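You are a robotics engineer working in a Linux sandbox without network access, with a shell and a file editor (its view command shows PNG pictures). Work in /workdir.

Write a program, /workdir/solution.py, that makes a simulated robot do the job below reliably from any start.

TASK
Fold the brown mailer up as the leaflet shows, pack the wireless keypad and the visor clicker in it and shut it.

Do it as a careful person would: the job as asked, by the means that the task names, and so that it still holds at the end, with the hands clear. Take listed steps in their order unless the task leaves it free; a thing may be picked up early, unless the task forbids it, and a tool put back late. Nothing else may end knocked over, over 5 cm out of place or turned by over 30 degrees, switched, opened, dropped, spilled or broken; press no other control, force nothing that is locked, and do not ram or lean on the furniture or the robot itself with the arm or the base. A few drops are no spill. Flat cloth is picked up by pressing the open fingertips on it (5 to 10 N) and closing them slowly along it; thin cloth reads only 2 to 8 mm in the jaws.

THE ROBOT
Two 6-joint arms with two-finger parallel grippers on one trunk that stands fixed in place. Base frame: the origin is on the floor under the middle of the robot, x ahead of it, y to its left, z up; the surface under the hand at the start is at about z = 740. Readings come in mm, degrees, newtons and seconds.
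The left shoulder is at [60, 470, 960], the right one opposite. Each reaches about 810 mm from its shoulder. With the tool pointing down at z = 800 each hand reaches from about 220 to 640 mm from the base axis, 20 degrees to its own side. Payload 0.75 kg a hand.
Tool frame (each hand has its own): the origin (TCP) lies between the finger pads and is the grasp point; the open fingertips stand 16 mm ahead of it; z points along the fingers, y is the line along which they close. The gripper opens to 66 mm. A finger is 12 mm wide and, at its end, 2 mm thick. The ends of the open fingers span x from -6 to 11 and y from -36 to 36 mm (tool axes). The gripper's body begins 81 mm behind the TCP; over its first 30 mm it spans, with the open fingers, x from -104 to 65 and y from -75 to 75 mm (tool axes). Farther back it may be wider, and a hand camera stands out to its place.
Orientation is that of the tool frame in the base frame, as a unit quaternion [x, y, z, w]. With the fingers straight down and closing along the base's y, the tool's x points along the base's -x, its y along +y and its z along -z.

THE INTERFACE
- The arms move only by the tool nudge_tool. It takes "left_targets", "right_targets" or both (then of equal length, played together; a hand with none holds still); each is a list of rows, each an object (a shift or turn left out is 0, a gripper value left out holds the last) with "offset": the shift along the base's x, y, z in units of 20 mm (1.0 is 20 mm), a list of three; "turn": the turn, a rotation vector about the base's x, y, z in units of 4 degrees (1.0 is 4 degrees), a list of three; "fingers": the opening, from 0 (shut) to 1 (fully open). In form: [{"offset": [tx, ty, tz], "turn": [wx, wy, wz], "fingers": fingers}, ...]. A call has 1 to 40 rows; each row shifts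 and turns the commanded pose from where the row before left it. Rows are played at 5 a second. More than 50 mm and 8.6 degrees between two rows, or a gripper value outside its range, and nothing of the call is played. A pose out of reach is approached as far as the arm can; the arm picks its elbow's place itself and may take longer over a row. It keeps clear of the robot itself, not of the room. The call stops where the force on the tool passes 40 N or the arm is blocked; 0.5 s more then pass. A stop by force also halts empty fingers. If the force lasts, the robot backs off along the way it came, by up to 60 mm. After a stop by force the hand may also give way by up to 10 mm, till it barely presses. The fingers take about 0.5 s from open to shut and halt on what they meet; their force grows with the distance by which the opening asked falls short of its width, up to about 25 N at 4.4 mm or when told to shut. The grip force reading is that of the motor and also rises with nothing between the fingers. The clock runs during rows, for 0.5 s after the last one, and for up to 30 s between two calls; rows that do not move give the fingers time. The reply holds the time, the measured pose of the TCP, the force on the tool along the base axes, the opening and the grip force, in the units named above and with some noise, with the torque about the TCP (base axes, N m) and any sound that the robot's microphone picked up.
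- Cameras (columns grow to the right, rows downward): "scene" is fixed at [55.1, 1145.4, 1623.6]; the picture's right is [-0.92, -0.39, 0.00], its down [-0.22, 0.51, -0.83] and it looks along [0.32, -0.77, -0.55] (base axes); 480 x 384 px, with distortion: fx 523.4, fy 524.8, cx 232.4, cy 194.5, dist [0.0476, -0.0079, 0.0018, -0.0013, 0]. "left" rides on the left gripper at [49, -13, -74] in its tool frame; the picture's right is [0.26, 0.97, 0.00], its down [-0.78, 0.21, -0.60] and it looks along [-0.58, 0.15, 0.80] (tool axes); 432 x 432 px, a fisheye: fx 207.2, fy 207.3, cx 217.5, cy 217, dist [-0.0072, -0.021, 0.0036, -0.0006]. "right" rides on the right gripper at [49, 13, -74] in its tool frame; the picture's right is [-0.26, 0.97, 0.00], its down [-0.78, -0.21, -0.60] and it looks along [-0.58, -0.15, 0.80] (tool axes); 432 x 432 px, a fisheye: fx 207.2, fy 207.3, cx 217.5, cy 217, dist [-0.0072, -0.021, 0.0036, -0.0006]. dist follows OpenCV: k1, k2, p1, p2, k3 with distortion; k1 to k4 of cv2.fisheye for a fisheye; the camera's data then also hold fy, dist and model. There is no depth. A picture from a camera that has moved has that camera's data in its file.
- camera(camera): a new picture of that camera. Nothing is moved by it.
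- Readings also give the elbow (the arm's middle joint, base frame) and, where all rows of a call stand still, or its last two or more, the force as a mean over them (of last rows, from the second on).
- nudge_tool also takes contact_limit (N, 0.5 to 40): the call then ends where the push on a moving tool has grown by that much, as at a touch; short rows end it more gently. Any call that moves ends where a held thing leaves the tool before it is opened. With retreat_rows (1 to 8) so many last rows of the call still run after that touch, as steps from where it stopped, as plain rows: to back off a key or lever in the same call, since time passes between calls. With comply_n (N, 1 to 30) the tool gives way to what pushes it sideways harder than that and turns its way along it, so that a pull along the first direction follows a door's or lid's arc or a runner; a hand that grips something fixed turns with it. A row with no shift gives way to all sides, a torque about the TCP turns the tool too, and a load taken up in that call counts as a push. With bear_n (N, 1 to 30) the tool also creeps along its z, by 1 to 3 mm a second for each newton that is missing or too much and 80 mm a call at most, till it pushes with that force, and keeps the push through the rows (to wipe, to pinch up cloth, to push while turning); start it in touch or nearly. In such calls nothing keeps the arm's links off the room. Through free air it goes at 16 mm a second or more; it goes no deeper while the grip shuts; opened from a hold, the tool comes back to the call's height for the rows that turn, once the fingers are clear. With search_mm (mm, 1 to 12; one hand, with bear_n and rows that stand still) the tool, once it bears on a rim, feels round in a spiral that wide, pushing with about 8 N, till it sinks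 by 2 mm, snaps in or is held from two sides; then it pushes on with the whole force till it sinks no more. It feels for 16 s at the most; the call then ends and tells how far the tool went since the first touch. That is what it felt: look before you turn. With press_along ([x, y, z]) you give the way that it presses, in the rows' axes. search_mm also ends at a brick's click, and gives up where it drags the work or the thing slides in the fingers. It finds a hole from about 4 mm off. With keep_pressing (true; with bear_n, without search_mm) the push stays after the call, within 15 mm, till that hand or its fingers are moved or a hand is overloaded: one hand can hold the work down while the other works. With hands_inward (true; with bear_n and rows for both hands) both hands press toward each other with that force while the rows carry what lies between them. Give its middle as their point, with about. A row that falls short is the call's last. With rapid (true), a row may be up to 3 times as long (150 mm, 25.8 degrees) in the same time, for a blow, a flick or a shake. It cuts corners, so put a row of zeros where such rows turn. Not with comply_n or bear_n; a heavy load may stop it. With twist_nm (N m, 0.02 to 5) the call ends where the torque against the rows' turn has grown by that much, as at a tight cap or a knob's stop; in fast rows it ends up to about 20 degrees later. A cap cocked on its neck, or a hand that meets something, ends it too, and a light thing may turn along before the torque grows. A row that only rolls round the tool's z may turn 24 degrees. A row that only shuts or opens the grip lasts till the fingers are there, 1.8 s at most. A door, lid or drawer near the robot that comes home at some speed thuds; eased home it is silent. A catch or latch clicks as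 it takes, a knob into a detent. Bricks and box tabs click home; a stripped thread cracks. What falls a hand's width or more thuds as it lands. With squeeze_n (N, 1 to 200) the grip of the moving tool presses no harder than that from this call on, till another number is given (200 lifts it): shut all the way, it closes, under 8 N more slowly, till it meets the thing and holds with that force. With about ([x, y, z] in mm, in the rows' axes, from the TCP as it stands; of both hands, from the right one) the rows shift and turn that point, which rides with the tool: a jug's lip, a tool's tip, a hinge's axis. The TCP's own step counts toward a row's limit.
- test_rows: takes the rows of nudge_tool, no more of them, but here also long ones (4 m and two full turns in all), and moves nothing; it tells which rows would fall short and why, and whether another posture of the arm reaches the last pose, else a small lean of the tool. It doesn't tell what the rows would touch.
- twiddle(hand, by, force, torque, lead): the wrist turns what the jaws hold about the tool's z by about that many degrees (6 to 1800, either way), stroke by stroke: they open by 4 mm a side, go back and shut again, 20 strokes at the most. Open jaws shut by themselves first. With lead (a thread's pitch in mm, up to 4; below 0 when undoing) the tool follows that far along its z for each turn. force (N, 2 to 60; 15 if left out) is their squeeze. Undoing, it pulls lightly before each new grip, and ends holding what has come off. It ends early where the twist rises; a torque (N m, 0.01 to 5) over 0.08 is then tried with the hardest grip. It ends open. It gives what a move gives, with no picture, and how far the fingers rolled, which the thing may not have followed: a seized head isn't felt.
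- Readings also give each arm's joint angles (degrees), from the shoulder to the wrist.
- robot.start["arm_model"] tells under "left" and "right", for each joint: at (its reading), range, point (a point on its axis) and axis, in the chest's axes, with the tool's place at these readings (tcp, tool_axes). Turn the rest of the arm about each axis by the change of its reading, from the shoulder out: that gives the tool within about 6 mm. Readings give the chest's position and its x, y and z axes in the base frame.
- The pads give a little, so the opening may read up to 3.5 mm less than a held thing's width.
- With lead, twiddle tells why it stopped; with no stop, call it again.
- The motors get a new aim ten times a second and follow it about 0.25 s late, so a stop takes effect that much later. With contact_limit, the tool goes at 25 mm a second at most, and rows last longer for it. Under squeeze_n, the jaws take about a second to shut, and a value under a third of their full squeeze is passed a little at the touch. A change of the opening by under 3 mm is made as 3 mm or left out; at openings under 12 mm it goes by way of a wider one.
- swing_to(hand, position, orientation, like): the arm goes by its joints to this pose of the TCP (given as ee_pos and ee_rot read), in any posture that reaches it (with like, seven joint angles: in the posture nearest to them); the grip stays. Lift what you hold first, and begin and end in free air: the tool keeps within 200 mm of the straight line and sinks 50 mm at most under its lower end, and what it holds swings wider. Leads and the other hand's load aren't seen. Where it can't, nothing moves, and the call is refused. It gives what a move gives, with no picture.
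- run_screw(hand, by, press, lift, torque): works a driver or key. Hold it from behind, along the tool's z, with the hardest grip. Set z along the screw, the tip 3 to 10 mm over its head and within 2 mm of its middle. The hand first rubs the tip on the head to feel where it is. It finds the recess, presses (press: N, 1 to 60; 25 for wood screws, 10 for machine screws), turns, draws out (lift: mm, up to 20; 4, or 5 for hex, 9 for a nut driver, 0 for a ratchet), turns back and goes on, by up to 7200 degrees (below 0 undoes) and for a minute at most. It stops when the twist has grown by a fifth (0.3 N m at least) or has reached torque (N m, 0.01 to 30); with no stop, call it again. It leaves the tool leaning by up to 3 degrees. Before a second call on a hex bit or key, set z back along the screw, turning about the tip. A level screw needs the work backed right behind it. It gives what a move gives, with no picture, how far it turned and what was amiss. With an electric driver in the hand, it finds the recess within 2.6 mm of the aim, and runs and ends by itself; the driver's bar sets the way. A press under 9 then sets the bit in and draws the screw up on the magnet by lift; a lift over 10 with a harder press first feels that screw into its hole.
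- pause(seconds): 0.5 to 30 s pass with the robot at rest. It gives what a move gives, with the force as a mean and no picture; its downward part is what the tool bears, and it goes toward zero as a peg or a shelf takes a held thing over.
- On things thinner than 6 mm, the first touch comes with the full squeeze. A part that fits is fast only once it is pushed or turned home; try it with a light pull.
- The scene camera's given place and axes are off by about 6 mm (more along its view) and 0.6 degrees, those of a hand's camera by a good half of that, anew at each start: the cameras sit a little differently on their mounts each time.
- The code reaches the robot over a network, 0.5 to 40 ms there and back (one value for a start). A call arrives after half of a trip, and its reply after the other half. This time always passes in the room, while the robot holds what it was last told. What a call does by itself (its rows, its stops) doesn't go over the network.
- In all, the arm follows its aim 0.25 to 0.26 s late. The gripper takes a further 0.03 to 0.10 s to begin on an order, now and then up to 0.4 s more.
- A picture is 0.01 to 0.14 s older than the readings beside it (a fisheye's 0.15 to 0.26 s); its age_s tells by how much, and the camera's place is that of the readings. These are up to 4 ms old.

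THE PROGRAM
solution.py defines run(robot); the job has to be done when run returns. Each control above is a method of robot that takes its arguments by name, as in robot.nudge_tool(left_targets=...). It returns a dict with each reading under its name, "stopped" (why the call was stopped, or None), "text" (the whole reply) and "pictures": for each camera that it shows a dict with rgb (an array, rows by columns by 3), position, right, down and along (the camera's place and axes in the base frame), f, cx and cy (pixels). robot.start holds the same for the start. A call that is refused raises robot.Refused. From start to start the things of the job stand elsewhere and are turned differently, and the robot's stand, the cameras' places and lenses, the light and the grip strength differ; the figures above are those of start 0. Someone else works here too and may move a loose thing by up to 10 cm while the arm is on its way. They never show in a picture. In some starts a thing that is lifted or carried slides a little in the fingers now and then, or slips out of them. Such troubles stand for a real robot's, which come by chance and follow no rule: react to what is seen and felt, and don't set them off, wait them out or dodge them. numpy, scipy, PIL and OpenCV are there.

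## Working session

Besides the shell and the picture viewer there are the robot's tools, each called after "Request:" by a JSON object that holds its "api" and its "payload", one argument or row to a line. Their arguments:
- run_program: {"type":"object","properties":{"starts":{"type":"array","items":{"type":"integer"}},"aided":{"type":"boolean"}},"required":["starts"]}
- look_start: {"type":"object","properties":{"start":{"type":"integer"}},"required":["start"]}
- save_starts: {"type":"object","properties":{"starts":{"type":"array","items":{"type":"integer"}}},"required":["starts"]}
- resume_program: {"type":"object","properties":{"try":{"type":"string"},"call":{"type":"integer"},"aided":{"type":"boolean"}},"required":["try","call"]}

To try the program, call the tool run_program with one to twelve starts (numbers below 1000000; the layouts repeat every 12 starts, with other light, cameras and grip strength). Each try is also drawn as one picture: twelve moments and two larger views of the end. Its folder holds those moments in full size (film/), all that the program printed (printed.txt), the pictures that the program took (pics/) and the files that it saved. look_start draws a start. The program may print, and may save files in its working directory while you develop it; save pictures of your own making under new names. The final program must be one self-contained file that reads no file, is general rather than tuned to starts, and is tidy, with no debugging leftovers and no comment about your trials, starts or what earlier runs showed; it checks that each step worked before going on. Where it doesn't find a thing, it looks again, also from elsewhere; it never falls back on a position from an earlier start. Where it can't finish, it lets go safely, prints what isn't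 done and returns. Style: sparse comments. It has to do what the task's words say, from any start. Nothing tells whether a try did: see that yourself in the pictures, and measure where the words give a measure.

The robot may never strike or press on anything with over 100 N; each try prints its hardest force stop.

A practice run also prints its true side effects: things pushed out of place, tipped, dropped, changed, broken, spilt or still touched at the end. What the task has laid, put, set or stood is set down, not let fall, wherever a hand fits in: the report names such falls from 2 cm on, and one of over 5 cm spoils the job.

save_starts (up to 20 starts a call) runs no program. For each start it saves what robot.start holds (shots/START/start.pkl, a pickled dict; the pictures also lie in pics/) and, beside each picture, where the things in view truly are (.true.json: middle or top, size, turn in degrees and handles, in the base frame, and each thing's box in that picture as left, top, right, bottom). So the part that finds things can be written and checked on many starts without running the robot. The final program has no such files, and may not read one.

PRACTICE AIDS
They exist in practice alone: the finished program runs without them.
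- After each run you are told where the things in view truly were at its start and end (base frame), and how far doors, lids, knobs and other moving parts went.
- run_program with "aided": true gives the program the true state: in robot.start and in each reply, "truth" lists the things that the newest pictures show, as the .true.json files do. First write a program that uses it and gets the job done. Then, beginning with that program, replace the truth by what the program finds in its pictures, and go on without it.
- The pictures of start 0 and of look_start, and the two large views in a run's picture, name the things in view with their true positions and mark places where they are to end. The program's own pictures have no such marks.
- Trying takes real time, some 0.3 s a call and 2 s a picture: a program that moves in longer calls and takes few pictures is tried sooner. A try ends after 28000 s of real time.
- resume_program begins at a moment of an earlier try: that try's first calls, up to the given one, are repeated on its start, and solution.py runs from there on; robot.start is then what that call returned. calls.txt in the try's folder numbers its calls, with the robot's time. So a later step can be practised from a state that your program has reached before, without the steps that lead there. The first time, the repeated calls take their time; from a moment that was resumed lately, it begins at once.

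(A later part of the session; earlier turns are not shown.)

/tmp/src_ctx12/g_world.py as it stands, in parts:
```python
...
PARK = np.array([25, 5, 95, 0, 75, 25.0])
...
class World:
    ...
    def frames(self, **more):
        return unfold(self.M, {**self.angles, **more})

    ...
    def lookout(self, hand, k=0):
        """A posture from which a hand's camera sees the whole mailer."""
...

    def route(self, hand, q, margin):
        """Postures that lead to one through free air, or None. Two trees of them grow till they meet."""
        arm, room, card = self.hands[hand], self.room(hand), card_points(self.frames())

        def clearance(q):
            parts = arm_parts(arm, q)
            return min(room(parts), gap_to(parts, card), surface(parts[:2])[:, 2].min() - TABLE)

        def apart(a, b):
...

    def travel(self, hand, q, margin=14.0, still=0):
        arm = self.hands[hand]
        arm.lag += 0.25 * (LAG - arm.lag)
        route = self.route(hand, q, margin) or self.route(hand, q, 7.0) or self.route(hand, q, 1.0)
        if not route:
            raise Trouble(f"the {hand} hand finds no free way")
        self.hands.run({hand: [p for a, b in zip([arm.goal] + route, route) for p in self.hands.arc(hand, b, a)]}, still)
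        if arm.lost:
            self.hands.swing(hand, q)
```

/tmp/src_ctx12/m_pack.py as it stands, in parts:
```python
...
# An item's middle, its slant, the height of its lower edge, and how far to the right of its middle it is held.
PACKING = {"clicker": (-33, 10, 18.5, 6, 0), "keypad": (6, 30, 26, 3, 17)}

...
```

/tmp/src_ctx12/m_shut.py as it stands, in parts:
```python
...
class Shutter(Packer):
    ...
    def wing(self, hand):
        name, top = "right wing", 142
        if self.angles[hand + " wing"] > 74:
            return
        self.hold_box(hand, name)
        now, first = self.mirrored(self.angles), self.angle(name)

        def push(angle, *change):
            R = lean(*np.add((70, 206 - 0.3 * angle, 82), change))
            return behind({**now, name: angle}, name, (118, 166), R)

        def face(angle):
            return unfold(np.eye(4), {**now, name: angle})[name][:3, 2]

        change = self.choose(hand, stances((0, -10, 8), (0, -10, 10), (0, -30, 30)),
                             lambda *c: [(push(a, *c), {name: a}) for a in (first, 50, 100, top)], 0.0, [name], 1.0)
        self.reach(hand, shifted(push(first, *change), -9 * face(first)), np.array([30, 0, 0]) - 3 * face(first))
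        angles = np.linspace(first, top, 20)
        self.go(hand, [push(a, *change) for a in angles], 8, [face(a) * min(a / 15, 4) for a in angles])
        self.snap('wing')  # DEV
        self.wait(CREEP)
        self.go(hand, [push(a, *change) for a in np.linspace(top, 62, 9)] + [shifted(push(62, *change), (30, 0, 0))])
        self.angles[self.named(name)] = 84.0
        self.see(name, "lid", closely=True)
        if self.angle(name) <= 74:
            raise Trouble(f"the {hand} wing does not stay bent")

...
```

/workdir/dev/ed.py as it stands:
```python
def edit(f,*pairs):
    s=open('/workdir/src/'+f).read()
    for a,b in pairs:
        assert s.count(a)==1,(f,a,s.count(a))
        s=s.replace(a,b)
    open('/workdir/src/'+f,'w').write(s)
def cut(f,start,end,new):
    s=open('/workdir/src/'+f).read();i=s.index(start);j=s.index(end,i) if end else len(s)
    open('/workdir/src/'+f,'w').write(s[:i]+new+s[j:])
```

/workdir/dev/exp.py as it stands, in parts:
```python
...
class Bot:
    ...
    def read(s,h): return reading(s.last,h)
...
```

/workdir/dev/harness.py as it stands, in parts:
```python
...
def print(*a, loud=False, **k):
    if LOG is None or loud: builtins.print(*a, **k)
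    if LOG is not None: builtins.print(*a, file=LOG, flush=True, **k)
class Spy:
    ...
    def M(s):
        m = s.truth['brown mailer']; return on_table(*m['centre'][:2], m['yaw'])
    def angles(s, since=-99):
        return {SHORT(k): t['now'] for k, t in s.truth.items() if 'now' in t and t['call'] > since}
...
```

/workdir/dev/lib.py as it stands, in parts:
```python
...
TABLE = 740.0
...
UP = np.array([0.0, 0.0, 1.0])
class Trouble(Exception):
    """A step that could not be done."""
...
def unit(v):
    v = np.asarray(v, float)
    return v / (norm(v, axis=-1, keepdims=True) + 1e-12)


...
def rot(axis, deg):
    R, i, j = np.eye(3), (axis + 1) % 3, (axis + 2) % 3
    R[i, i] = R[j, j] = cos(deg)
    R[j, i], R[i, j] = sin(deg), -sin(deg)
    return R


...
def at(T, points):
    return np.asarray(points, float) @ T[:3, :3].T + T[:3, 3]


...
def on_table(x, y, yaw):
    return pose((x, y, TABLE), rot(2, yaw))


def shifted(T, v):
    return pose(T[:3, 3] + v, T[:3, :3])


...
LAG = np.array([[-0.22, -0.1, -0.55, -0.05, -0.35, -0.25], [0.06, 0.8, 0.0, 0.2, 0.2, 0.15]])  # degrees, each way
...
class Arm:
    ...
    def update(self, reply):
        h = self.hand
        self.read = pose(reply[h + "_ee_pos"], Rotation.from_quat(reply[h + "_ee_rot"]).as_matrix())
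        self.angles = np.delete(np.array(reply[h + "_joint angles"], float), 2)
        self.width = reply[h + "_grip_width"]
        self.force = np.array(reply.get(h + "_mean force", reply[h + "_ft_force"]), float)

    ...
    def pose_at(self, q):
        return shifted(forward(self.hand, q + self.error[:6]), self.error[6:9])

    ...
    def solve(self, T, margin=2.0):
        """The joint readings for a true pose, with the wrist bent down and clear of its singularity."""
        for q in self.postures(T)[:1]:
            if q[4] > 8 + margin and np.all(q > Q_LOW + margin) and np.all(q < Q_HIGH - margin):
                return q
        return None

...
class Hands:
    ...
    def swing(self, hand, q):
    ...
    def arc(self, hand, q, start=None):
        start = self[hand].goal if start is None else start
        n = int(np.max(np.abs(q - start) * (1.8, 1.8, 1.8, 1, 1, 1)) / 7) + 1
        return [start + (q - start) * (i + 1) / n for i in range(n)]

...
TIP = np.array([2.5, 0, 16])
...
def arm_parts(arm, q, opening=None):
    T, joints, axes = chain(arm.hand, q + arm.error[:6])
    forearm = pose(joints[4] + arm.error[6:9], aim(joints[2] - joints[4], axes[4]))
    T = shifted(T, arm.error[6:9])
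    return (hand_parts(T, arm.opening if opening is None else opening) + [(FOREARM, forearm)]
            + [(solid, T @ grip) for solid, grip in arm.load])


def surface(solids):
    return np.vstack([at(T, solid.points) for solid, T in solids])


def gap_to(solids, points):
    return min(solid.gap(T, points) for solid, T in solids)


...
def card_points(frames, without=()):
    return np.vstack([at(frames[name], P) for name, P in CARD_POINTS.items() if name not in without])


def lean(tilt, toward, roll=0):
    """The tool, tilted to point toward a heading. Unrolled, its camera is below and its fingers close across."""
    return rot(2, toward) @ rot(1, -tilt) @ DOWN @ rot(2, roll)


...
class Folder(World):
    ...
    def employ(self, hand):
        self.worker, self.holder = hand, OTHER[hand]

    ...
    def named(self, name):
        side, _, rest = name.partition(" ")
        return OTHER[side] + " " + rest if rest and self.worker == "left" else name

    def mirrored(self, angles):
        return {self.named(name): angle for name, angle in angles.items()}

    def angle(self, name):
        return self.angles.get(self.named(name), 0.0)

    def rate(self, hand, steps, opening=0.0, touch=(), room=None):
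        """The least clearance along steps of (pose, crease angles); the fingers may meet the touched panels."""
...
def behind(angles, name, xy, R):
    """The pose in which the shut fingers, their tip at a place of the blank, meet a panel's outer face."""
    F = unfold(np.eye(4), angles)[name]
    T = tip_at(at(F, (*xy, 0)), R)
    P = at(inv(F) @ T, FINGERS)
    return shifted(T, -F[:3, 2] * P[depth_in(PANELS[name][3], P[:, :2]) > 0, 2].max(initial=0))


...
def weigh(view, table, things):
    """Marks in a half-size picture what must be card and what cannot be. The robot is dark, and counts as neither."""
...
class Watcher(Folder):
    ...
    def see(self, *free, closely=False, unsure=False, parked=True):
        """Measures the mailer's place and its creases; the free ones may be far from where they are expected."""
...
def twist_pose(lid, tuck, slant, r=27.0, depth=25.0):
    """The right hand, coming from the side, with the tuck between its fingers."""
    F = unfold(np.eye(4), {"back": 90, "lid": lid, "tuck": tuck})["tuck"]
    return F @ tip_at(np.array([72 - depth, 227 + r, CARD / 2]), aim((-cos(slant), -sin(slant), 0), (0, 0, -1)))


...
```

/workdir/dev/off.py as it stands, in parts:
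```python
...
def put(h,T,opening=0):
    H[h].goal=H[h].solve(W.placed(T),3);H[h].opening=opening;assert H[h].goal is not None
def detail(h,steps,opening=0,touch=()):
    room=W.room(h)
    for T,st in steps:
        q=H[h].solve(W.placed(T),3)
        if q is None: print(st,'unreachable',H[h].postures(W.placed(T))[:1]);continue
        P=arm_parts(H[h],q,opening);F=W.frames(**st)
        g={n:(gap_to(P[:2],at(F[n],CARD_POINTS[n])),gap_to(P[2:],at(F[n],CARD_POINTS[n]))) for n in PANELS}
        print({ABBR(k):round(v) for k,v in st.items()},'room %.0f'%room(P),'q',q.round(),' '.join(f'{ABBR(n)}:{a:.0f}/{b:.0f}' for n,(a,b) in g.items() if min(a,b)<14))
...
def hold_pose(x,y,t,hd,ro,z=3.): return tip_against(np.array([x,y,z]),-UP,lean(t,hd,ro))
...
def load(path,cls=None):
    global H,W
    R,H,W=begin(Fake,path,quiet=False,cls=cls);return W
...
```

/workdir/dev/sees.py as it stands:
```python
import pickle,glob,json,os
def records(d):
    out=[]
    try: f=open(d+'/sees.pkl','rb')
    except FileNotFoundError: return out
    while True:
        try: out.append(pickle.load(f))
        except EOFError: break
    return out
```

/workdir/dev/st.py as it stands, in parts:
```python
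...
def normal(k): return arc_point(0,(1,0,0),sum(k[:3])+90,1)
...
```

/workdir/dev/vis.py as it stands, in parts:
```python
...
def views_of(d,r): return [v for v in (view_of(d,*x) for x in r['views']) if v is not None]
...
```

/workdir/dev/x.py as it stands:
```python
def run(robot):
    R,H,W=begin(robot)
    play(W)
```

```bash
cd /workdir && for s in 72 74 75 76 81 82 83; do echo == $s; sed -n '/MARK 8/,$p' runs/066_start$s/log.txt | cut -c1-170 | grep -v "^MARK\|choose" | head -${N:-34}; done | head -210
```

```text
== 72
item clicker [ 428.8  338.6 -137. ] [0.95, 0.68]
[1068] put_in:  | saw  0.69  
[1079] see_inside: box=334,-5,-90 back=90 front=89 | saw  0.68  
item clicker [346.5  29.1 179.6] [0.93, 0.73]
  packed clicker -33.832121912052585 10.327875034138742
[1091] see_inside:  | saw  0.66  
item clicker [310.8   3.   -3.7] [0.79, 0.65]
  packed clicker -6.71339325426966 -24.602795375500534
item keypad [ 543.3 -343.2   -0.4] [0.83, 0.41]
[1110] put_in:  | saw  0.60  
[1122] see_inside: box=331,-5,-91 Rtop=92 | saw  0.65 OFF lid=5/-0 
item keypad [358.9 -14.7  -0.5] [0.66, 0.39]
  packed keypad 9.667193899483097 27.635908246728263
[1138] hold_box:  | saw lid=4 Lwing=-0 0.75  
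[1148] wing: back=89 Lwing=144 lid=-3 | l tip [ 46.6  33.5 114.3] aim [ 47.9  30.4 110.6] F [ 2.9 -1.7 -3.4] w 0.0
[1159] wing: box=332,-5,-91 Lwing=86 lid=-2 | saw Lwing=89 lid=2 0.76  
[1175] hold_box: box=330,-5,-91 front=90 lid=-1 | saw lid=4 tuck=-1 0.72  
  tuck grip 1.8
[1186] twisted: box=330,-5,-90 back=90 lid=1 tuck=115 | r tip [ 46.9  33.  162.4] aim [ 47.   32.2 160.2] F [ 2.9 -4.   5.1] w 1.8
[1196] tuck: lid=0 tuck=68 | saw lid=5 tuck=65 0.81 OFF lid=5/-0 
[1208] wing: back=89 lid=-3 Rwing=144 tuck=66 | r tip [ 47.6  34.6 112.6] aim [ 48.   30.5 110.2] F [ 3.3 -1.9 -2.3] w 0.0
[1219] wing: lid=-1 Rwing=86 | saw Rwing=90 lid=3 0.76  
[1227] shut:  | saw lid=1 tuck=64 0.79  
[1254] shut: back=91 lid=12 tuck=105 | l tip [-25.4  13.8 154.6] aim [-24.9  13.3 154.5] F [-7.2  5.   3.2] w 43.0
   trace 0 [-0.  -1.  -0.8] [-0.4 -0.  -3. ]
[1266] shut: box=328,-3,-91 Lwing=88 lid=55 Rwing=88 tuck=115 | l tip [-26.  -24.8  98. ] aim [-25.2 -22.8  98.7] F [-1.6 -1.7  6.5] w 41.2
[1272] shut: box=331,-1,-91 lid=70 tuck=110 | l tip [-23.4 -30.5  78.3] aim [-25.3 -31.3  78.8] F [-2.8  0.5  4.1] w 41.4
[1280] handed: box=329,-2,-92 Lwing=89 lid=75 Rwing=89 tuck=101 | l tip [-23.8 -46.   82.6] aim [-25.3 -47.   83.1] F [ 8.6 -3.7  2.9] w 66.0
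[1286] pressed: front=89 lid=91 tuck=88 | l tip [-27.  -50.2  62.8] aim [-25.3 -49.5  60.4] F [ 7.3 -3.   6. ] w 65.8
[1291] waited: lid=92 | l tip [-28.4 -49.1  62.6] aim [-25.3 -49.5  60.4] F [ 5.4 -2.9  5.6] w 65.8
[1305] shut:  | saw lid=87 tuck=86 0.83  
done, t 1980 cpu 90 stops 5 retries 4
== 74
draw clicker [-103.9   60.     0. ]
item clicker [600.6 257.8 -56.4] [0.96, 0.4]
[897] put_in:  | saw  0.66 OFF front=84/89 
[908] see_inside: box=392,-36,-92 | saw  0.67 OFF lid=6/-0 
item clicker [ 398.4   -2.1 -182.1] [0.94, 0.93]
  packed clicker -31.71063134725064 11.947013699911963
[919] see_inside:  | saw  0.64 OFF lid=5/-0 
item clicker [363.8 -27.4  -3.3] [0.72, 0.86]
  packed clicker -5.350281571736328 -21.8487792372502
item keypad [ 339.  -306.8   60. ] [0.81, 0.42]
[941] put_in:  | saw  0.59  
[954] see_inside:  | saw  0.68  
item keypad [412.  -36.8  -1.2] [0.58, 0.0]
  packed keypad 3.38421359628909 26.151333163221807
[973] hold_box: box=392,-35,-92 | saw lid=4 Lwing=-1 0.65  
[982] wing: Lwing=138 lid=-3 | l tip [ 47.9  29.5 110.1] aim [ 48.   29.  110.4] F [-2.9  3.9 -5.9] w 0.0
[993] wing: box=392,-36,-92 front=90 Lwing=81 lid=-2 | saw Lwing=85 lid=0 0.66  
[1012] hold_box: box=387,-38,-94 front=89 lid=-1 | saw lid=-0 tuck=-0 0.76 OFF Louter=96/90 
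  tuck grip 1.9
[1022] twisted: box=387,-37,-94 lid=1 tuck=116 | r tip [ 45.8  32.9 160.3] aim [ 47.   32.2 160.2] F [ 4.  -4.8  7.8] w 1.9
[1032] tuck: box=386,-37,-94 lid=0 tuck=69 | saw lid=3 tuck=63 0.84 OFF Louter=97/90 
[1056] move_to: box=399,-42,-90 Rinner=86 Rtop=93 | saw  0.78 OFF tuck=63/69 
[1070] hold_box: box=389,-44,-91 back=90 Rinner=87 | saw lid=4 Rwing=-2 0.82 OFF tuck=62/69 
[1078] wing: box=388,-42,-91 lid=-4 Rwing=142 tuck=66 | r tip [ 47.9  30.8 110.4] aim [ 48.   28.  110.2] F [-1.5  4.4 -5.3] w 0.0
[1089] wing: box=388,-41,-91 lid=-1 Rwing=82 | saw Rwing=81 lid=1 0.85  
[1113] move_to: box=400,-42,-90 Rinner=88 Rtop=92 | saw  0.81  
[1116] shut:  | saw lid=2 tuck=62 0.81  
[1142] shut: back=91 lid=13 tuck=106 | r tip [-24.5  12.8 152.3] aim [-24.9  13.3 154.5] F [-4.6  5.2  2.7] w 45.5
   trace 3 [ 0.5 -2.9 -3.4] [-0.  -3.1 -5.4]
   trace 4 [ 0.9 -1.7 -3.9] [ -1.1  -2.4 -10.4]
   trace 5 [-0.6  5.8  7.3] [ 0.2 -4.9 -9.5]
[1159] shut: box=366,-42,-91 Linner=85 Lwing=78 Ltop=95 lid=26 Rtop=91 tuck=134 | r tip [-24.5 -19.9  99. ] aim [-25.2 -22.8  98.7] F [-1.7  6.2 13.3] w 42.2
  [1162] ODD stopped in row 2 (right hand): the held thing left the tool; the commanded pose is now the measured one
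   trace 0 [-1.5  2.2  4.1] [-1.2 -3.1 -6.5]
== 75
== 76
item clicker [477.4 341.2 -15.3] [0.96, 0.56]
[776] put_in:  | saw  0.72  
[789] see_inside: box=334,-4,-90 back=90 front=89 | saw  0.72  
item clicker [347.5  30.1 179.1] [0.93, 0.73]
  packed clicker -32.86823378345025 10.188616833203582
[802] see_inside:  | saw  0.73  
item clicker [ 308.    32.5 -180.6] [0.9, 0.9]
  packed clicker -34.64367727711692 -28.825714684203604
item keypad [ 554.5 -250.6   -0.3] [0.84, 0.45]
[826] put_in:  | saw  0.68  
[837] see_inside:  | saw  0.78  
item keypad [362.7 -10.3   0.2] [0.64, 0.39]
  packed keypad 6.7060425215352994 26.152991092244918
[854] hold_box: box=334,-3,-90 | saw lid=2 Lwing=0 0.76  
[861] wing: back=89 Lwing=140 lid=-3 | l tip [ 48.8  32.1 112. ] aim [ 47.9  30.5 111.2] F [ 2.  -1.2 -4.4] w 0.0
[872] wing: front=90 Lwing=84 lid=-2 | saw Lwing=87 lid=-0 0.75  
[890] hold_box:  | saw lid=1 tuck=-3 0.76 OFF Louter=95/90 
  tuck grip 1.9
[901] twisted: lid=1 tuck=116 | r tip [ 47.2  33.9 161.5] aim [ 47.   32.2 160.2] F [ 6.2 -3.6  6.6] w 1.9
[911] tuck: box=334,-2,-90 back=90 tuck=68 | saw lid=3 tuck=66 0.81 OFF Louter=98/90 
[922] wing: back=89 lid=-3 Rwing=141 | r tip [ 47.8  30.4 112.4] aim [ 48.   28.3 110.3] F [ 2.  -0.8 -5. ] w 0.0
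[933] wing: lid=-1 Rwing=84 | saw Rwing=87 lid=-1 0.77 OFF Louter=98/90 
[940] shut: Lwing=79 | saw lid=-1 tuck=66 0.80 OFF Louter=95/90 Lwing=85/79 
[963] shut: back=91 lid=13 tuck=107 | l tip [-25.3  12.2 151.4] aim [-24.9  13.3 154.5] F [ 2.6 -1.3  3.4] w 42.9
   trace 3 [ 0.1 -3.5 -4.4] [-0.7 -4.1 -7.3]
  [973] ODD stopped in row 2 (left hand): the held thing left the tool; the commanded pose is now the measured one
   trace 4 [1.  3.  2.9] [ 0.3 -4.8 -8.2]
  [978] ODD stopped in row 1 (left hand): the held thing left the tool; the commanded pose is now the measured one
   trace 6 [-2.5  3.1  5.3] [ 0.1 -3.3 -4.3]
   trace 7 [0.5 2.1 2.5] [ 2.  -2.6 -0.9]
[984] shut: box=286,0,-91 Linner=85 Lwing=74 Ltop=95 lid=17 tuck=130 | l tip [-25.7 -24.9  96.2] aim [-25.2 -22.8  98.7] F [-7.3  4.5 -1.2] w 40.5
   trace 3 [ 0.9 -0.5 -0.4] [ 2.7 -6.2 -3.8]
[992] shut: box=275,-1,-91 Lwing=72 lid=24 tuck=118 | l tip [-26.2 -30.8  79.2] aim [-25.3 -31.3  78.8] F [-0.6  3.5  7.9] w 41.3
   trace 3 [ 1.2 -1.2 -3.9] [-0.5 -1.6 -9.9]
== 81
item clicker [300.2 350.6 119.6] [0.94, 0.93]
[932] put_in:  | saw  0.65  
[945] see_inside: box=338,-8,-90 | saw  0.68 OFF lid=5/-0 
item clicker [344.8  27.  179.3] [0.92, 0.72]
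  packed clicker -33.47545505916571 10.327500654142625
[960] see_inside:  | saw  0.69 OFF Rinner=101/88 
item clicker [ 309.6   24.2 -180.6] [0.87, 0.88]
  packed clicker -30.452368422687968 -25.275294200315102
item keypad [ 494.6 -344.9   89.6] [0.85, 0.42]
[985] put_in:  | saw  0.62 OFF Rinner=101/88 
[998] see_inside: box=337,-8,-91 | saw  0.66 OFF Rinner=101/88 
item keypad [360.2 -11.8  -0.3] [0.66, 0.41]
  packed keypad 3.6042941330893905 26.955735913118872
[1015] hold_box:  | saw lid=3 Lwing=-2 0.76 OFF Rinner=102/88 
[1027] wing: Lwing=146 lid=-3 | l tip [ 42.3  33.3 117. ] aim [ 47.9  30.5 110.9] F [ 2.2 -1.8 -6. ] w 0.0
[1038] wing: Lwing=88 lid=-2 | saw Lwing=88 lid=0 0.74 OFF Rinner=102/88 
[1060] hold_box: box=337,-9,-91 front=90 lid=-1 | saw lid=1 tuck=3 0.76 OFF Rinner=102/88 
  tuck grip 1.8
[1072] twisted: lid=0 tuck=115 | r tip [ 47.7  35.1 160.3] aim [ 47.   32.2 160.2] F [ 4.5 -4.9  4.9] w 1.8
[1082] tuck: tuck=68 | saw lid=4 tuck=64 0.76 OFF Rinner=102/88 
[1092] wing: lid=-3 Rwing=139 | r tip [ 48.5  32.6 112. ] aim [ 48.   29.9 110.4] F [ 2.1 -2.  -4.6] w 0.0
[1103] wing: lid=-1 Rwing=84 | saw Rwing=83 lid=-0 0.74 OFF Rinner=102/88 
[1110] shut:  | saw lid=0 tuck=67 0.81 OFF Rinner=103/88 
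[1135] shut: back=91 lid=14 tuck=104 | l tip [-25.4  11.6 152.8] aim [-24.9  13.3 154.5] F [0.6 1.6 4.9] w 45.0
   trace 5 [0.6 3.  1.5] [ 1.1  1.  -2.2]
  [1147] ODD stopped in row 2 (left hand): the held thing left the tool; the commanded pose is now the measured one
[1150] shut: box=339,-7,-90 lid=58 Rwing=88 tuck=112 | l tip [-24.6 -23.9  95.9] aim [-25.2 -22.8  98.7] F [ 7.1 -5.5  5.9] w 40.7
[1156] shut: Lwing=89 lid=71 tuck=108 | l tip [-25.1 -30.3  77.8] aim [-25.3 -31.3  78.8] F [ 0.1 -1.   5.1] w 40.8
[1164] handed: box=337,-8,-90 lid=75 Rwing=89 tuck=101 | l tip [-25.8 -47.3  83.1] aim [-25.3 -47.   83.1] F [ 8.7 -4.6  3.3] w 65.9
[1170] pressed: box=338,-10,-90 front=89 lid=91 tuck=88 | l tip [-26.3 -48.8  62.3] aim [-25.3 -49.5  60.4] F [-0.2 -0.4  7.1] w 65.8
[1175] waited: lid=92 | l tip [-26.6 -48.3  62.2] aim [-25.3 -49.5  60.4] F [ 2.  -1.6 10.4] w 65.8
[1191] shut:  | saw lid=87 tuck=87 0.84 OFF Rinner=104/88 Rwing=83/89 
done, t 1827 cpu 78 stops 4 retries 2
== 82
== 83
item clicker [349.7 334.7  41.3] [0.94, 0.0]
[1012] put_in:  | saw  0.73 OFF lid=5/0 
[1024] see_inside: box=332,-4,-90 back=89 front=89 | saw  0.76 OFF lid=5/-0 
item clicker [344.2  28.4 179.1] [0.91, 0.46]
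  packed clicker -33.092386877321516 10.492494577514947
[1040] see_inside: back=90 | saw  0.75  
item clicker [305.2   2.7  -0.9] [0.91, 0.91]
  packed clicker -7.168008485141611 -28.661480575452458
item keypad [ 555.7 -233.9   -0.5] [0.86, 0.52]
[1063] put_in:  | saw  0.70  
[1075] see_inside:  | saw  0.78  
item keypad [360.  -10.2  -0.1] [0.6, 0.45]
  packed keypad 4.815505735854867 25.464319807606614
[1095] hold_box: box=332,-3,-90 | saw lid=1 Lwing=1 0.80  
[1103] wing: back=89 Lwing=140 lid=-3 | l tip [ 50.2  30.6 110.3] aim [ 47.8  29.3 111.2] F [ 6.6 -5.1  3.6] w 0.0
[1114] wing: front=90 Lwing=84 lid=-2 | saw Lwing=86 lid=-2 0.83  
[1136] hold_box: box=331,-3,-90 front=89 lid=-1 | saw lid=-0 tuck=-3 0.80  
  tuck grip 2.0
[1147] twisted: lid=0 tuck=116 | r tip [ 48.4  35.3 161.3] aim [ 47.   32.2 160.2] F [ 6.6 -5.7  6.4] w 2.0
[1157] tuck: back=90 tuck=68 | saw lid=1 tuck=66 0.86  
[1166] wing: back=89 lid=-3 Rwing=140 tuck=67 | r tip [ 49.3  28.8 111.5] aim [ 47.9  27.3 110.7] F [ 3.7 -2.  -3.3] w 0.0
[1177] wing: lid=-1 Rwing=84 | saw Rwing=88 lid=-3 0.90  
[1184] shut:  | saw lid=-3 tuck=67 0.86  
[1211] shut: back=91 front=90 lid=12 tuck=106 | l tip [-25.4  15.5 155.2] aim [-24.9  13.3 154.5] F [-4.4  4.7  3.9] w 44.9
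   trace 4 [0.8 6.8 6.4] [ 2.9 -2.1 -3. ]
[1226] shut: box=333,-3,-89 Lwing=88 Ltop=95 lid=56 Rwing=88 tuck=112 | l tip [-26.  -24.1  97.9] aim [-25.2 -22.8  98.7] F [-2.6 -0.9  6.9] w 40.1
[1232] shut: box=334,-2,-89 Lwing=89 Ltop=94 lid=71 Rwing=89 tuck=108 | l tip [-24.2 -30.   76.6] aim [-25.3 -31.3  78.8] F [-1.5  0.7  4.2] w 42.2
[1240] handed: box=332,-1,-90 front=89 lid=75 tuck=101 | l tip [-24.  -46.6  82. ] aim [-25.3 -47.   83.1] F [ 9.  -3.5  2. ] w 65.6
[1246] pressed: box=331,-2,-90 lid=91 tuck=88 | l tip [-24.8 -50.4  62.5] aim [-25.3 -49.5  60.4] F [ 3.1 -1.7 11.6] w 64.9
[1251] waited: lid=92 | l tip [-25.2 -50.1  62.5] aim [-25.3 -49.5  60.4] F [ 3.4 -2.1 12.1] w 64.9
[1265] shut:  | saw lid=85 tuck=89 0.88 OFF lid=85/92 
Trying to shut the lid: the lid does not stay shut
   ^ at 1265 ['shut']
[1268] failed:  | l tip [222.5 -43.6 210.5] aim [223.4 -45.4 212. ] F [-3.3  6.3  0.9] w 65.6
```

```bash
cd /workdir && cat dev/off.py; cat dev/ed.py; sed -n 1,80p src/f_shape.py; ls runs/066_start76/m | sort -n | tail -22 | tr '\n' ' '
```

```text
import sys;sys.path.insert(0,'/workdir/dev')
exec(open('/workdir/dev/lib.py').read());exec(open('/workdir/dev/harness.py').read())
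class Fake:
    start=pickle.load(open('/workdir/shots/55/start.pkl','rb'));Refused=Exception
H=Hands(Fake);W=Folder(H);W.M=on_table(370,-25,-90)
for h in HANDS: H[h].goal=PARK.copy()
def put(h,T,opening=0):
    H[h].goal=H[h].solve(W.placed(T),3);H[h].opening=opening;assert H[h].goal is not None
def detail(h,steps,opening=0,touch=()):
    room=W.room(h)
    for T,st in steps:
        q=H[h].solve(W.placed(T),3)
        if q is None: print(st,'unreachable',H[h].postures(W.placed(T))[:1]);continue
        P=arm_parts(H[h],q,opening);F=W.frames(**st)
        g={n:(gap_to(P[:2],at(F[n],CARD_POINTS[n])),gap_to(P[2:],at(F[n],CARD_POINTS[n]))) for n in PANELS}
        print({ABBR(k):round(v) for k,v in st.items()},'room %.0f'%room(P),'q',q.round(),' '.join(f'{ABBR(n)}:{a:.0f}/{b:.0f}' for n,(a,b) in g.items() if min(a,b)<14))
def rank(h,options,plan,opening=0,touch=(),n=8):
    room=W.room(h);r=sorted([(W.rate(h,plan(o),opening,touch,room),i,o) for i,o in enumerate(options)],key=lambda t:(-t[0],t[1]))
    print(h,' '.join(f'{o}:{g:.0f}' for g,i,o in r[:n]));return r[0][2]
from itertools import product
from scipy.optimize import differential_evolution as de
W.M=on_table(378,-25,-90)
def hold_pose(x,y,t,hd,ro,z=3.): return tip_against(np.array([x,y,z]),-UP,lean(t,hd,ro))
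def design(bounds,make,holder='left',it=20,pop=8,cost=lambda v:0,cap=16):
    """make(v) -> (holder pose, holder touch, [(steps, opening, touch)...])"""
    h=OTHER[holder]
    def score(v,show=False):
        T,ht,strokes=make(v);H[h].goal=PARK;g=30
        if T is not None:
            states=[(T,st) for steps,_,_ in strokes for _,st in steps]
            g=W.rate(holder,states,0,ht)
            if show: detail(holder,[states[0],states[-1]])
            if g<-50: return 100
            put(holder,T)
        else: H[holder].goal=PARK
        for steps,w,touch in strokes:
            g=min(g,W.rate(h,steps,w,touch))
            if show: detail(h,steps,w)
        return -max(min(g,cap+.1*(g-cap)),-90)+cost(v)
    r=de(score,bounds,maxiter=it,popsize=pop,seed=1,polish=False,tol=0);print('best',r.x.round(),round(-r.fun,1));score(r.x,True);return r.x
def load(path,cls=None):
    global H,W
    R,H,W=begin(Fake,path,quiet=False,cls=cls);return W
def here(h,opening=None):
    detail(h,[(W.planned(H[h].target),{})],H[h].opening if opening is None else opening)

def edit(f,*pairs):
    s=open('/workdir/src/'+f).read()
    for a,b in pairs:
        assert s.count(a)==1,(f,a,s.count(a))
        s=s.replace(a,b)
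    open('/workdir/src/'+f,'w').write(s)
def cut(f,start,end,new):
    s=open('/workdir/src/'+f).read();i=s.index(start);j=s.index(end,i) if end else len(s)
    open('/workdir/src/'+f,'w').write(s[:i]+new+s[j:])


# ------------------------------------------------------- the hand's shape

class Solid:
    """A convex body, from slices (z, x from, x to, y from, y to)."""

    def __init__(self, *slices, step=15.0):
        rings = np.array([[(a, c, z), (b, c, z), (b, d, z), (a, d, z)] for z, a, b, c, d in slices], float)
        self.slices, corners = slices, rings.reshape(-1, 3)
        self.low, self.high = corners.min(0), corners.max(0)
        self.planes = np.unique(ConvexHull(corners).equations.round(3), axis=0)
        edges = [*zip(corners, np.roll(rings, 1, 1).reshape(-1, 3)), *zip(corners[:-4], corners[4:])]
        self.points = np.unique(np.vstack([np.linspace(a, b, int(norm(b - a) / step) + 2) for a, b in edges]), axis=0)

    def gap(self, T, points):
        """The least distance to the points, up to FAR."""
        P = (points - T[:3, 3]) @ T[:3, :3]
        P = P[((P > self.low - FAR) & (P < self.high + FAR)).all(1)]
        return (P @ self.planes[:, :3].T + self.planes[:, 3]).max(1, initial=-np.inf).min(initial=FAR)


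FAR = 30.0
FINGER = Solid((16, -3, 8, 0, 2), (0, -6.5, 11.5, 0, 8.5), (-25, -15.5, 21, 0, 18), (-52, -26, 31.5, 1, 26),
               (-73, -17, 25, 3, 25), step=8.0)
BODY = [Solid((-72, -14, 25, -76, 76), (-101, -14, 25, -76, 76)),
        Solid((-72, 25, 62, -24, 24), (-83, 25, 67, -24, 24), (-93, 25, 60, -24, 24)),
        Solid((-80, -37, 20, -20, 20), (-135, -37, 20, -22, 22), (-230, -30, 30, -32, 32)),
        Solid((-98, -112, -106, -23, 23), (-120, -123, -37, -23, 23), (-143, -78, -37, -23, 23))]
FOREARM = Solid((0, -32, 32, -35, 35), (330, -32, 32, -35, 35), step=25.0)
TIP = np.array([2.5, 0, 16])


def hand_parts(T, opening):
    """The hand's solids with their poses; the two fingers come first."""
    return [(FINGER, T @ pose((0, s * opening / 2, 0), np.diag([1.0, s, 1]))) for s in (1, -1)] + [(b, T) for b in BODY]


def arm_parts(arm, q, opening=None):
    T, joints, axes = chain(arm.hand, q + arm.error[:6])
    forearm = pose(joints[4] + arm.error[6:9], aim(joints[2] - joints[4], axes[4]))
    T = shifted(T, arm.error[6:9])
    return (hand_parts(T, arm.opening if opening is None else opening) + [(FOREARM, forearm)]
            + [(solid, T @ grip) for solid, grip in arm.load])


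def surface(solids):
    return np.vstack([at(T, solid.points) for solid, T in solids])


def gap_to(solids, points):
    return min(solid.gap(T, points) for solid, T in solids)


def gap_between(A, B):
    return min(gap_to(A, surface(B)), gap_to(B, surface(A)))


def card_samples(step=8.0):
    rows = {}
    for k, (name, (_, _, _, outline)) in enumerate(PANELS.items()):
        low, high = outline.min(0), outline.max(0)
        grid = np.stack(np.meshgrid(*[np.arange(a + 3, b, step) for a, b in zip(low, high)]), -1).reshape(-1, 2)
        xy = np.vstack([grid[depth_in(outline, grid) > 2], outline, RIM_POINT[RIM_PANEL == k, :2]])
        rows[name] = np.c_[xy, np.full(len(xy), CARD / 2)]
    return rows


CARD_POINTS = card_samples()


def card_points(frames, without=()):
    return np.vstack([at(frames[name], P) for name, P in CARD_POINTS.items() if name not in without])


def lean(tilt, toward, roll=0):
    """The tool, tilted to point toward a heading. Unrolled, its camera is below and its fingers close across."""
    return rot(2, toward) @ rot(1, -tilt) @ DOWN @ rot(2, roll)


1453.pkl 1456.pkl 1464.pkl 1486.pkl 1489.pkl 1518.pkl 1535.pkl 1546.pkl 1560.pkl 1574.pkl 1579.pkl 1595.pkl 1598.pkl 1601.pkl 1609.pkl 1629.pkl 1632.pkl 1665.pkl 1681.pkl 1691.pkl 1706.pkl 1716.pkl 
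```

```bash
cd /workdir && cat > /tmp/e.py <<'E'
exec(open('dev/ed.py').read())
cut('g_world.py','    def route(self','    def travel(','''    def clearance(self, hand):
        """A function that gives the clearance of a posture from everything."""
        arm, room, card = self.hands[hand], self.room(hand), card_points(self.frames())

        def clearance(q):
            parts = arm_parts(arm, q)
            return min(room(parts), gap_to(parts, card), surface(parts[:2])[:, 2].min() - TABLE)

        return clearance

    def way_out(self, hand, q, margin):
        """Postures that lead from one in a tight place to one with room, by the roomiest of some straight ways."""
        arm, clearance = self.hands[hand], self.clearance(hand)
        T, best, most = arm.pose_at(q), [q], -np.inf
        for up, back, x, y in product((1, 0), (0, 1), (0, -0.4, 0.4), (0, -0.4, -1, 0.4)) if clearance(q) < margin else ():
            way, path, gaps = up * UP - back * T[:3, 2] + self.M[:3, :2] @ (x, y), [q], []
            for far in range(8, 130, 8) if way.any() else ():
                path.append(arm.solve(shifted(T, far * unit(way))))
                gaps.append(-np.inf if path[-1] is None else clearance(path[-1]))
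                worth = min(np.add(gaps, 3.0 * 0.5 ** np.arange(len(gaps)))) - far / 60
                if worth < most or path[-1] is None:
                    break
                if gaps[-1] > margin + 3:
                    best, most = path, worth
                    break
        return best

    def route(self, hand, start, q, margin):
        """Postures that lead to one through free air, or None. Two trees of them grow till they meet."""
        arm, clearance = self.hands[hand], self.clearance(hand)

        def apart(a, b):
            return np.abs((b - a) * (9, 9, 7, 3, 4, 2)).sum()

        def free(a, b):
            n = int(apart(a, b) / 14) + 1
            for t in sorted(np.arange(1, n + 1) / n, key=lambda t: (t * 8) % 1):
                p = a + t * (b - a)
                if clearance(p) < min([margin] + [gap - 2 + 0.15 * apart(p, end) for end, gap in ends]):
                    return False
            return True

        def near(q):
            T = arm.pose_at(q)
            way = rng.uniform(0, 90) * UP - rng.uniform(0, 70) * T[:3, 2] + rng.normal(0, min(tries * 1.5, 45), 3)
            return arm.solve(shifted(T, way * rng.choice((0.4, 1))))

        rng, ends = np.random.default_rng(0), [(end, clearance(end)) for end in (start, q)]
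        if free(start, q):
            return [q]
        forth, back = [[start]], [[q]]
        for tries in range(160):
            mine, theirs = (forth, back) if tries % 2 == 0 else (back, forth)
            branch = mine[rng.integers(len(mine))]
            via = near(branch[-1])
            if via is not None and tries > 12 and rng.random() < 0.4:
                via += rng.random() * (PARK - via) * (1, 1, 1, 1, 1, 0)
            if via is not None and free(branch[-1], via):
                mine.append(branch + [via])
                link = next((other for other in theirs[:1] + theirs[:0:-1][:5] if free(via, other[-1])), None)
                if link:
                    return (mine[-1] + link[::-1] if mine is forth else link + mine[-1][::-1])[1:]
        return None

''')
cut('g_world.py','    def travel(',None,'''    def travel(self, hand, q, margin=14.0, still=0):
        H, arm = self.hands, self.hands[hand]
        arm.lag += 0.25 * (LAG - arm.lag)
        out, into = self.way_out(hand, arm.goal, margin), self.way_out(hand, q, margin)[::-1]
        route = next(filter(None, (self.route(hand, out[-1], into[0], least) for least in (margin, 7.0, 1.0))), None)
        if not route:
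            raise Trouble(f"the {hand} hand finds no free way")
        legs = [H.arc(hand, b, a) + [b] for a, b in zip(out[-1:] + route, route)]  # a row at rest keeps a corner from being cut
        H.run({hand: (out[1:] + sum(legs, []) + into[1:])}, still)
        if arm.lost:
            H.swing(hand, q)
''')
E
python3 /tmp/e.py; python3 dev/mk.py dev/x.py; cat > dev/t16.py <<'E'
exec(open('/workdir/dev/off.py').read())
for s,n in ((76,933),(72,1219),(81,1103),(83,1177),(74,1089),(72,1159),(81,1038)):
    W=load(f'/workdir/runs/066_start{s}/m/{n}.pkl');H=W.hands;h=W.holder;a=H[h]
    for k in ('left wing','right wing'):
        if W.angles[k]>50: W.angles[k]=91
    a.goal=a.solve(shifted(a.target,25*UP));c=W.clearance(h);t=time.time()
    out=W.way_out(h,a.goal,14);t1=time.time()-t
    print(s,n,h,np.array([c(q) for q in out]),at(inv(W.M),at(a.pose_at(out[-1]),TIP))-at(inv(W.M),at(a.target,TIP)),round(t1,2),[W.route(h,out[-1],W.lookout(h),m) is not None for m in (14,)],round(time.time()-t,2))
E
timeout 200 python3 dev/t16.py | grep -v workdir
```

```text
76 933 left [ 9.6  7.9  6.6  5.7  4.7  3.7  2.7  3.1  9.3 13.4 19.1] [-21.8 -54.4  54.4] 0.37 [True] 0.54
72 1219 left [ 7.4  7.5  7.9  8.4  7.3  4.5  1.8  0.5  3.6  6.7  9.6 12.9 16.4 20.1] [ -0.7 -52.2  89.9] 0.43 [True] 0.65
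81 1103 left [ 9.2  7.5  6.1  5.1  4.1  3.1  2.   3.9  8.6 13.  19.5] [ 21.8 -54.4  54.4] 0.39 [True] 0.56
83 1177 left [10.4  8.8  7.   5.4  3.9  2.6  1.3  6.7 11.6 17.8] [ -0.  -50.9  50.9] 0.37 [True] 0.54
74 1089 left [ 4.7 10.1 12.8 11.7 10.5  9.2  7.9  8.1  5.6  9.6 13.7 17.8] [ -0.  -62.2  62.2] 0.32 [True] 0.5
72 1159 right [13.8 17.4] [0.  1.6 7.8] 0.08 [True] 0.3
81 1038 right [16.7] [0. 0. 0.] 0.0 [True] 0.23
```

```bash
cd /workdir && cat > dev/t17.py <<'E'
exec(open('/workdir/dev/off.py').read())
W=load('/workdir/runs/066_start76/m/933.pkl');H=W.hands
side=sys.argv[1];W.employ(side);ho=W.holder
W.angles.update({'left wing':92,'right wing':92,'tuck':68,'lid':0})
Ms=[on_table(340,-5,-90),on_table(395,-38,-91)]
def strokes():
    now=W.mirrored(W.angles);name='right wing'
    push=lambda a: behind({**now,name:a},name,(118,166),lean(70,206-0.3*a,82))
    S=[([(push(a),{name:a}) for a in (0,60,110,151)],0,[name])]
    if side=='right': S.append(([(twist_pose(0,a,25),{'tuck':a,name:0}) for a in (0,60,116)],3,['tuck']))
    return S
def score(v,show=False):
    g=30
    for M in Ms:
        W.M=M;H[side].goal=PARK
        T=hold_pose(*v[:5]);way=unit(rot(2,v[5])@rot(1,-v[6])@[1,0,0])
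        st=[(T,{'right wing':a}) for a in (151,)]+[(T,{'tuck':116})]*(side=='right')+[(shifted(T,25*UP*t),{}) for t in (.5,1)]+[(shifted(T,25*UP+way*f),{}) for f in range(12,100,12)]
        g=min(g,W.rate(ho,st,0,['floor']))
        if show: detail(ho,st[::2])
        if g<-20: return 100-g if g>-99 else 200
        put(ho,T)
        for steps,w,touch in strokes():
            g=min(g,W.rate(side,steps,w,touch)+3)
            if show: detail(side,steps,w)
    return -g+cost(v)
cost=(lambda v:max(20-v[0],0)*.1) if side=='right' else lambda v:max(-20-v[0],0)*.05
b=[(12,50) if side=='right' else (-60,-12),(-38,-8),(5,50),(-20,100),(130,230),(-180,0),(10,90)]
r=de(score,b,maxiter=22,popsize=7,seed=1,polish=False,tol=0);print('best',r.x.round(),round(-r.fun,1));Ms=Ms[:1];score(r.x,True)
E
(timeout 500 python3 dev/t17.py right > /tmp/r.txt 2>&1 &) ; timeout 500 python3 dev/t17.py left > /tmp/l.txt 2>&1; sleep 20; cut -c1-170 /tmp/r.txt /tmp/l.txt
```

```text
/workdir
best [ -30.  -18.    5.   95.  183. -104.   51.] 6.3
{'Rwing': 151} room 7 q [  62.   45.   81.   -9.   53. -114.] floor:2/30 front:7/25 Rwing:30/-2
{} room 14 q [  62.   42.   80.   -9.   56. -114.] Rwing:18/12
{} room 30 q [  64.   38.   83.   -9.   56. -113.] front:11/30
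{} room 30 q [  65.   35.   86.   -9.   57. -112.] front:6/30 Rwing:30/12
{} room 30 q [  66.   31.   88.   -9.   59. -111.] tuck:30/14
{} room 30 q [  68.   28.   90.   -8.   61. -109.] 
{'Rwing': 0} room 30 q [ 22.  45.  89.  72.  80. -52.] 
{'Rwing': 60} room 30 q [ 28.  34. 114.  94.  64. -64.] 
{'Rwing': 110} room 20 q [ 37.  30. 121. 120.  54. -73.] Lwing:-2/30
{'Rwing': 151} room 15 q [ 44.  30. 121. 143.  47. -82.] Lwing:-9/30
```

```bash
sleep 45; cut -c1-170 /tmp/r.txt; pgrep -f t17
```

```text
/workdir
best [  35.  -19.   29.   14.  190. -108.   42.] 4.1
{'Rwing': 151} room 7 q [ 60.  44.  89.  21.  22. 134.] floor:3/30 front:3/7 lid:30/10
{} room 13 q [ 60.  42.  89.  20.  24. 135.] floor:13/30 front:4/15 lid:30/11
{} room 22 q [ 61.  38.  91.  18.  25. 138.] front:7/30
{} room 21 q [ 62.  35.  95.  16.  25. 141.] front:3/30 tuck:30/10
{} room 24 q [ 64.  31.  98.  14.  25. 144.] front:7/30 tuck:30/7
{} room 30 q [ 66.  27. 101.  12.  25. 148.] 
{'Rwing': 0} room 30 q [ 22.  44.  90.  69.  80. -53.] Rwing:2/30
{'Rwing': 60} room 30 q [ 27.  33. 115.  92.  63. -65.] Rwing:4/30
{'Rwing': 110} room 22 q [ 37.  30. 123. 118.  53. -75.] Rwing:3/30
{'Rwing': 151} room 18 q [ 44.  30. 123. 140.  47. -82.] Rwing:3/30
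{'tuck': 0, 'Rwing': 0} room 30 q [ 35.  22. 107.  86.  49.  58.] tuck:-2/30
{'tuck': 60, 'Rwing': 0} room 30 q [ 44.  20. 127. 144.  49. -46.] tuck:-1/30
{'tuck': 116, 'Rwing': 0} room 24 q [  45.   41.  124.  154.   86. -109.] tuck:1/30
```

```bash
cd /workdir && cat > /tmp/e.py <<'E'
exec(open('dev/ed.py').read())
edit('g_world.py',
('(0, -0.4, 0.4), (0, -0.4, -1, 0.4))','(0, -0.35, 0.35), (0, -0.5, -1.1, 0.4))'),
('T, best, most = arm.pose_at(q), [q], -np.inf','T, best, most = arm.pose_at(q), [q], min(clearance(q), 0) - 3'),
('''        out, into = self.way_out(hand, arm.goal, margin), self.way_out(hand, q, margin)[::-1]
        route = next(filter(None, (self.route(hand, out[-1], into[0], least) for least in (margin, 7.0, 1.0))), None)
''','''        out, into = [arm.goal], [q]
        route = self.route(hand, arm.goal, q, margin) or self.route(hand, arm.goal, q, 7.0)
        if not route:
            out, into = self.way_out(hand, arm.goal), self.way_out(hand, q)[::-1]
            route = self.route(hand, out[-1], into[0], 10.0) or self.route(hand, out[-1], into[0], 1.0)
'''),
('def way_out(self, hand, q, margin):','def way_out(self, hand, q, margin=14.0):'),
('H.run({hand: (out[1:] + sum(legs, []) + into[1:])}, still)','H.run({hand: out[1:] + sum(legs, []) + into[1:]}, still)'))
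edit('m_shut.py',('name, top = "right wing", 142','name, top = "right wing", 151'),
('if self.angles[hand + " wing"] > 74:','if self.angles[hand + " wing"] > 85:'),
('self.angles[self.named(name)] = 84.0','self.angles[self.named(name)] = 90.0'),
('if self.angle(name) <= 74:','if self.angle(name) <= 85:'))
edit('m_pack.py',('"clicker": (-33, 10,','"clicker": (-30, 10,'))
E
python3 /tmp/e.py; python3 dev/mk.py dev/x.py; cat > dev/t18.py <<'E'
import sys;sys.path.insert(0,'/workdir/dev')
from vis import *
for s in (72,74,76,81,83):
    d=f'/workdir/runs/066_start{s}';R=records(d)
    for r in R:
        if r['tag']=='see_inside' and r['items']:
            G=r['G'];print(s,r['n'],{k[-7:]:(at(inv(r['trueM'])@G,t['centre']).round(),t['yaw'],t.get('tilt'),t['call']) for k,t in r['items'].items() if t['call']>r['n']-4})
E
timeout 100 python3 dev/t18.py | cut -c1-220
```

```text
72 1079 {' keypad': (array([340., 207.,   9.]), 0.0, 0, 1079), 'clicker': (array([-32.,   9.,  11.]), -179.0, 0, 1079)}
72 1091 {' keypad': (array([340., 207.,   9.]), 0.0, 0, 1091), 'clicker': (array([-32., -25.,  11.]), 179.0, 0, 1091)}
72 1122 {' keypad': (array([12., 26., 12.]), 0.0, 0, 1122), 'clicker': (array([-32., -27.,  11.]), 179.0, 0, 1122)}
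74 908 {' keypad': (array([275., -39.,   9.]), 60.0, 0, 908), 'clicker': (array([-30.,  10.,  11.]), 178.0, 0, 908)}
74 919 {' keypad': (array([275., -39.,   9.]), 60.0, 0, 919), 'clicker': (array([-29., -23.,  11.]), 177.0, 0, 919)}
74 954 {' keypad': (array([ 3., 26., 12.]), -2.0, 0, 954), 'clicker': (array([-29., -23.,  11.]), 177.0, 0, 954)}
76 789 {' keypad': (array([248., 219.,   9.]), 0.0, 0, 789), 'clicker': (array([-33.,  10.,  11.]), 180.0, 0, 789)}
76 802 {' keypad': (array([248., 219.,   9.]), 0.0, 0, 802), 'clicker': (array([-35., -29.,  11.]), -180.0, 0, 802)}
76 837 {' keypad': (array([ 7., 25., 12.]), 0.0, 0, 837), 'clicker': (array([-35., -29.,  11.]), -180.0, 0, 837)}
81 945 {' keypad': (array([338., 159.,   9.]), 90.0, 0, 945), 'clicker': (array([-33.,   9.,  11.]), 180.0, 0, 945)}
81 960 {' keypad': (array([338., 159.,   9.]), 90.0, 0, 960), 'clicker': (array([-30., -26.,  11.]), 180.0, 0, 960)}
81 998 {' keypad': (array([ 7., 25., 12.]), -1.0, 0, 998), 'clicker': (array([-30., -27.,  11.]), 179.0, 0, 998)}
83 1024 {' keypad': (array([231., 222.,   9.]), 0.0, 0, 1024), 'clicker': (array([-32.,   9.,  11.]), 180.0, 0, 1024)}
83 1040 {' keypad': (array([231., 222.,   9.]), 0.0, 0, 1040), 'clicker': (array([-32., -28.,  11.]), 180.0, 0, 1040)}
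83 1075 {' keypad': (array([ 6., 27., 12.]), 0.0, 0, 1075), 'clicker': (array([-32., -28.,  11.]), 180.0, 0, 1075)}
```

```bash
cd /workdir && cat dev/vs.py; cat > dev/t19.py <<'E'
import sys;sys.path.insert(0,'/workdir/dev')
exec(open('/workdir/dev/off.py').read())
from vis import records,views_of,View as V2
import vis
for s in (72,74,76,81,83):
    d=f'/workdir/runs/066_start{s}';R=[r for r in records(d) if r['tag']=='shut' and r['free']==()]
    for r in R[1:2]:
        W=load(f'{d}/m/{r["n"]}.pkl',Job);Vs=views_of(d,r)
        for v in Vs: vis.weigh(v,W.table,list(W.obstacles.values()))
        W.angles.update(lid=58,tuck=116);M0=W.M
        W.views=lambda c:Vs
        t=time.time();W.see('lid','tuck',parked=False)
        print(s,r['n'],'true',r['stale']['lid'],r['stale']['tuck'],(inv(M0)@r['trueM'])[:2,3],'saw',round(W.angle('lid')),round(W.angle('tuck')),(inv(M0)@W.M)[:2,3],round(W.share,2),round(time.time()-t,1))
E
timeout 200 python3 dev/t19.py | grep -v workdir
```

```text
# offline test of Watcher.see on recorded views: vs.py glob tagregex [u]
exec(open('/workdir/dev/vt.py').read().split("if __name__")[0])
class Wt(Watcher):
    def park(s,*a): pass
    def views(s,c): return s.V
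class A_: push=np.zeros(3)
for d in sorted(glob.glob('runs/'+sys.argv[1])):
    table,things=world(d);print('==',d)
    for r in records(d):
        if r['free']==() or r['trueM'] is None or not re.search(sys.argv[2],r['tag']+':'+','.join(r['free'])): continue
        W=Wt({h:A_ for h in HANDS});W.employ(r['worker']);W.M,W.angles=r['M'],dict(r['angles'])
        th=[(BLOCKS.get(k,ROUND_LEAFLET),T) for k,T in r['obstacles'].items()]+[(BLOCKS[k],r['M']@T) for k,T in r['contents'].items()]
        W.V=prepare(d,r,table,th);t=time.time()
        try: W.see(*[W.named(n) for n in r['free']],unsure='u' in sys.argv[3:] or r['kw'].get('unsure',False))
        except Trouble as e: print(r['n'],e);continue
        true=vec(r['trueM'],{**r['stale'],**r['true']});x=W.state();e=x-true
        bad={ABBR(n):f"{x[3+k]:.0f}/{true[3+k]:.0f}" for k,n in enumerate(CREASES) if n in r['true'] and (abs(e[3+k])>8 or n in r['free'] and abs(e[3+k])>3)}
        print(r['n'],r['tag'],e[:3],f'{W.share:.2f}',' '.join(f'{k}={v}' for k,v in bad.items()),f'{time.time()-t:.1f}s',flush=True)
72 1266 true 54.9 115.1 [-1.7 -0.8] saw 58 114 [-0.6 -1.6] 0.6 0.2
74 1159 true 26.2 134.1 [ -0.5 -34. ] saw 26 114 [  0.1 -32. ] 0.59 0.2
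76 984 true 17.2 130.4 [ -2.5 -47.2] saw 18 101 [ -2.7 -36.9] 0.6 0.2
81 1150 true 57.6 112.0 [-1.9  2.2] saw 59 113 [-2.3  1.1] 0.58 0.2
83 1226 true 56.3 112.5 [-1.7  1.3] saw 58 112 [-0.5  2.5] 0.98 0.2
```

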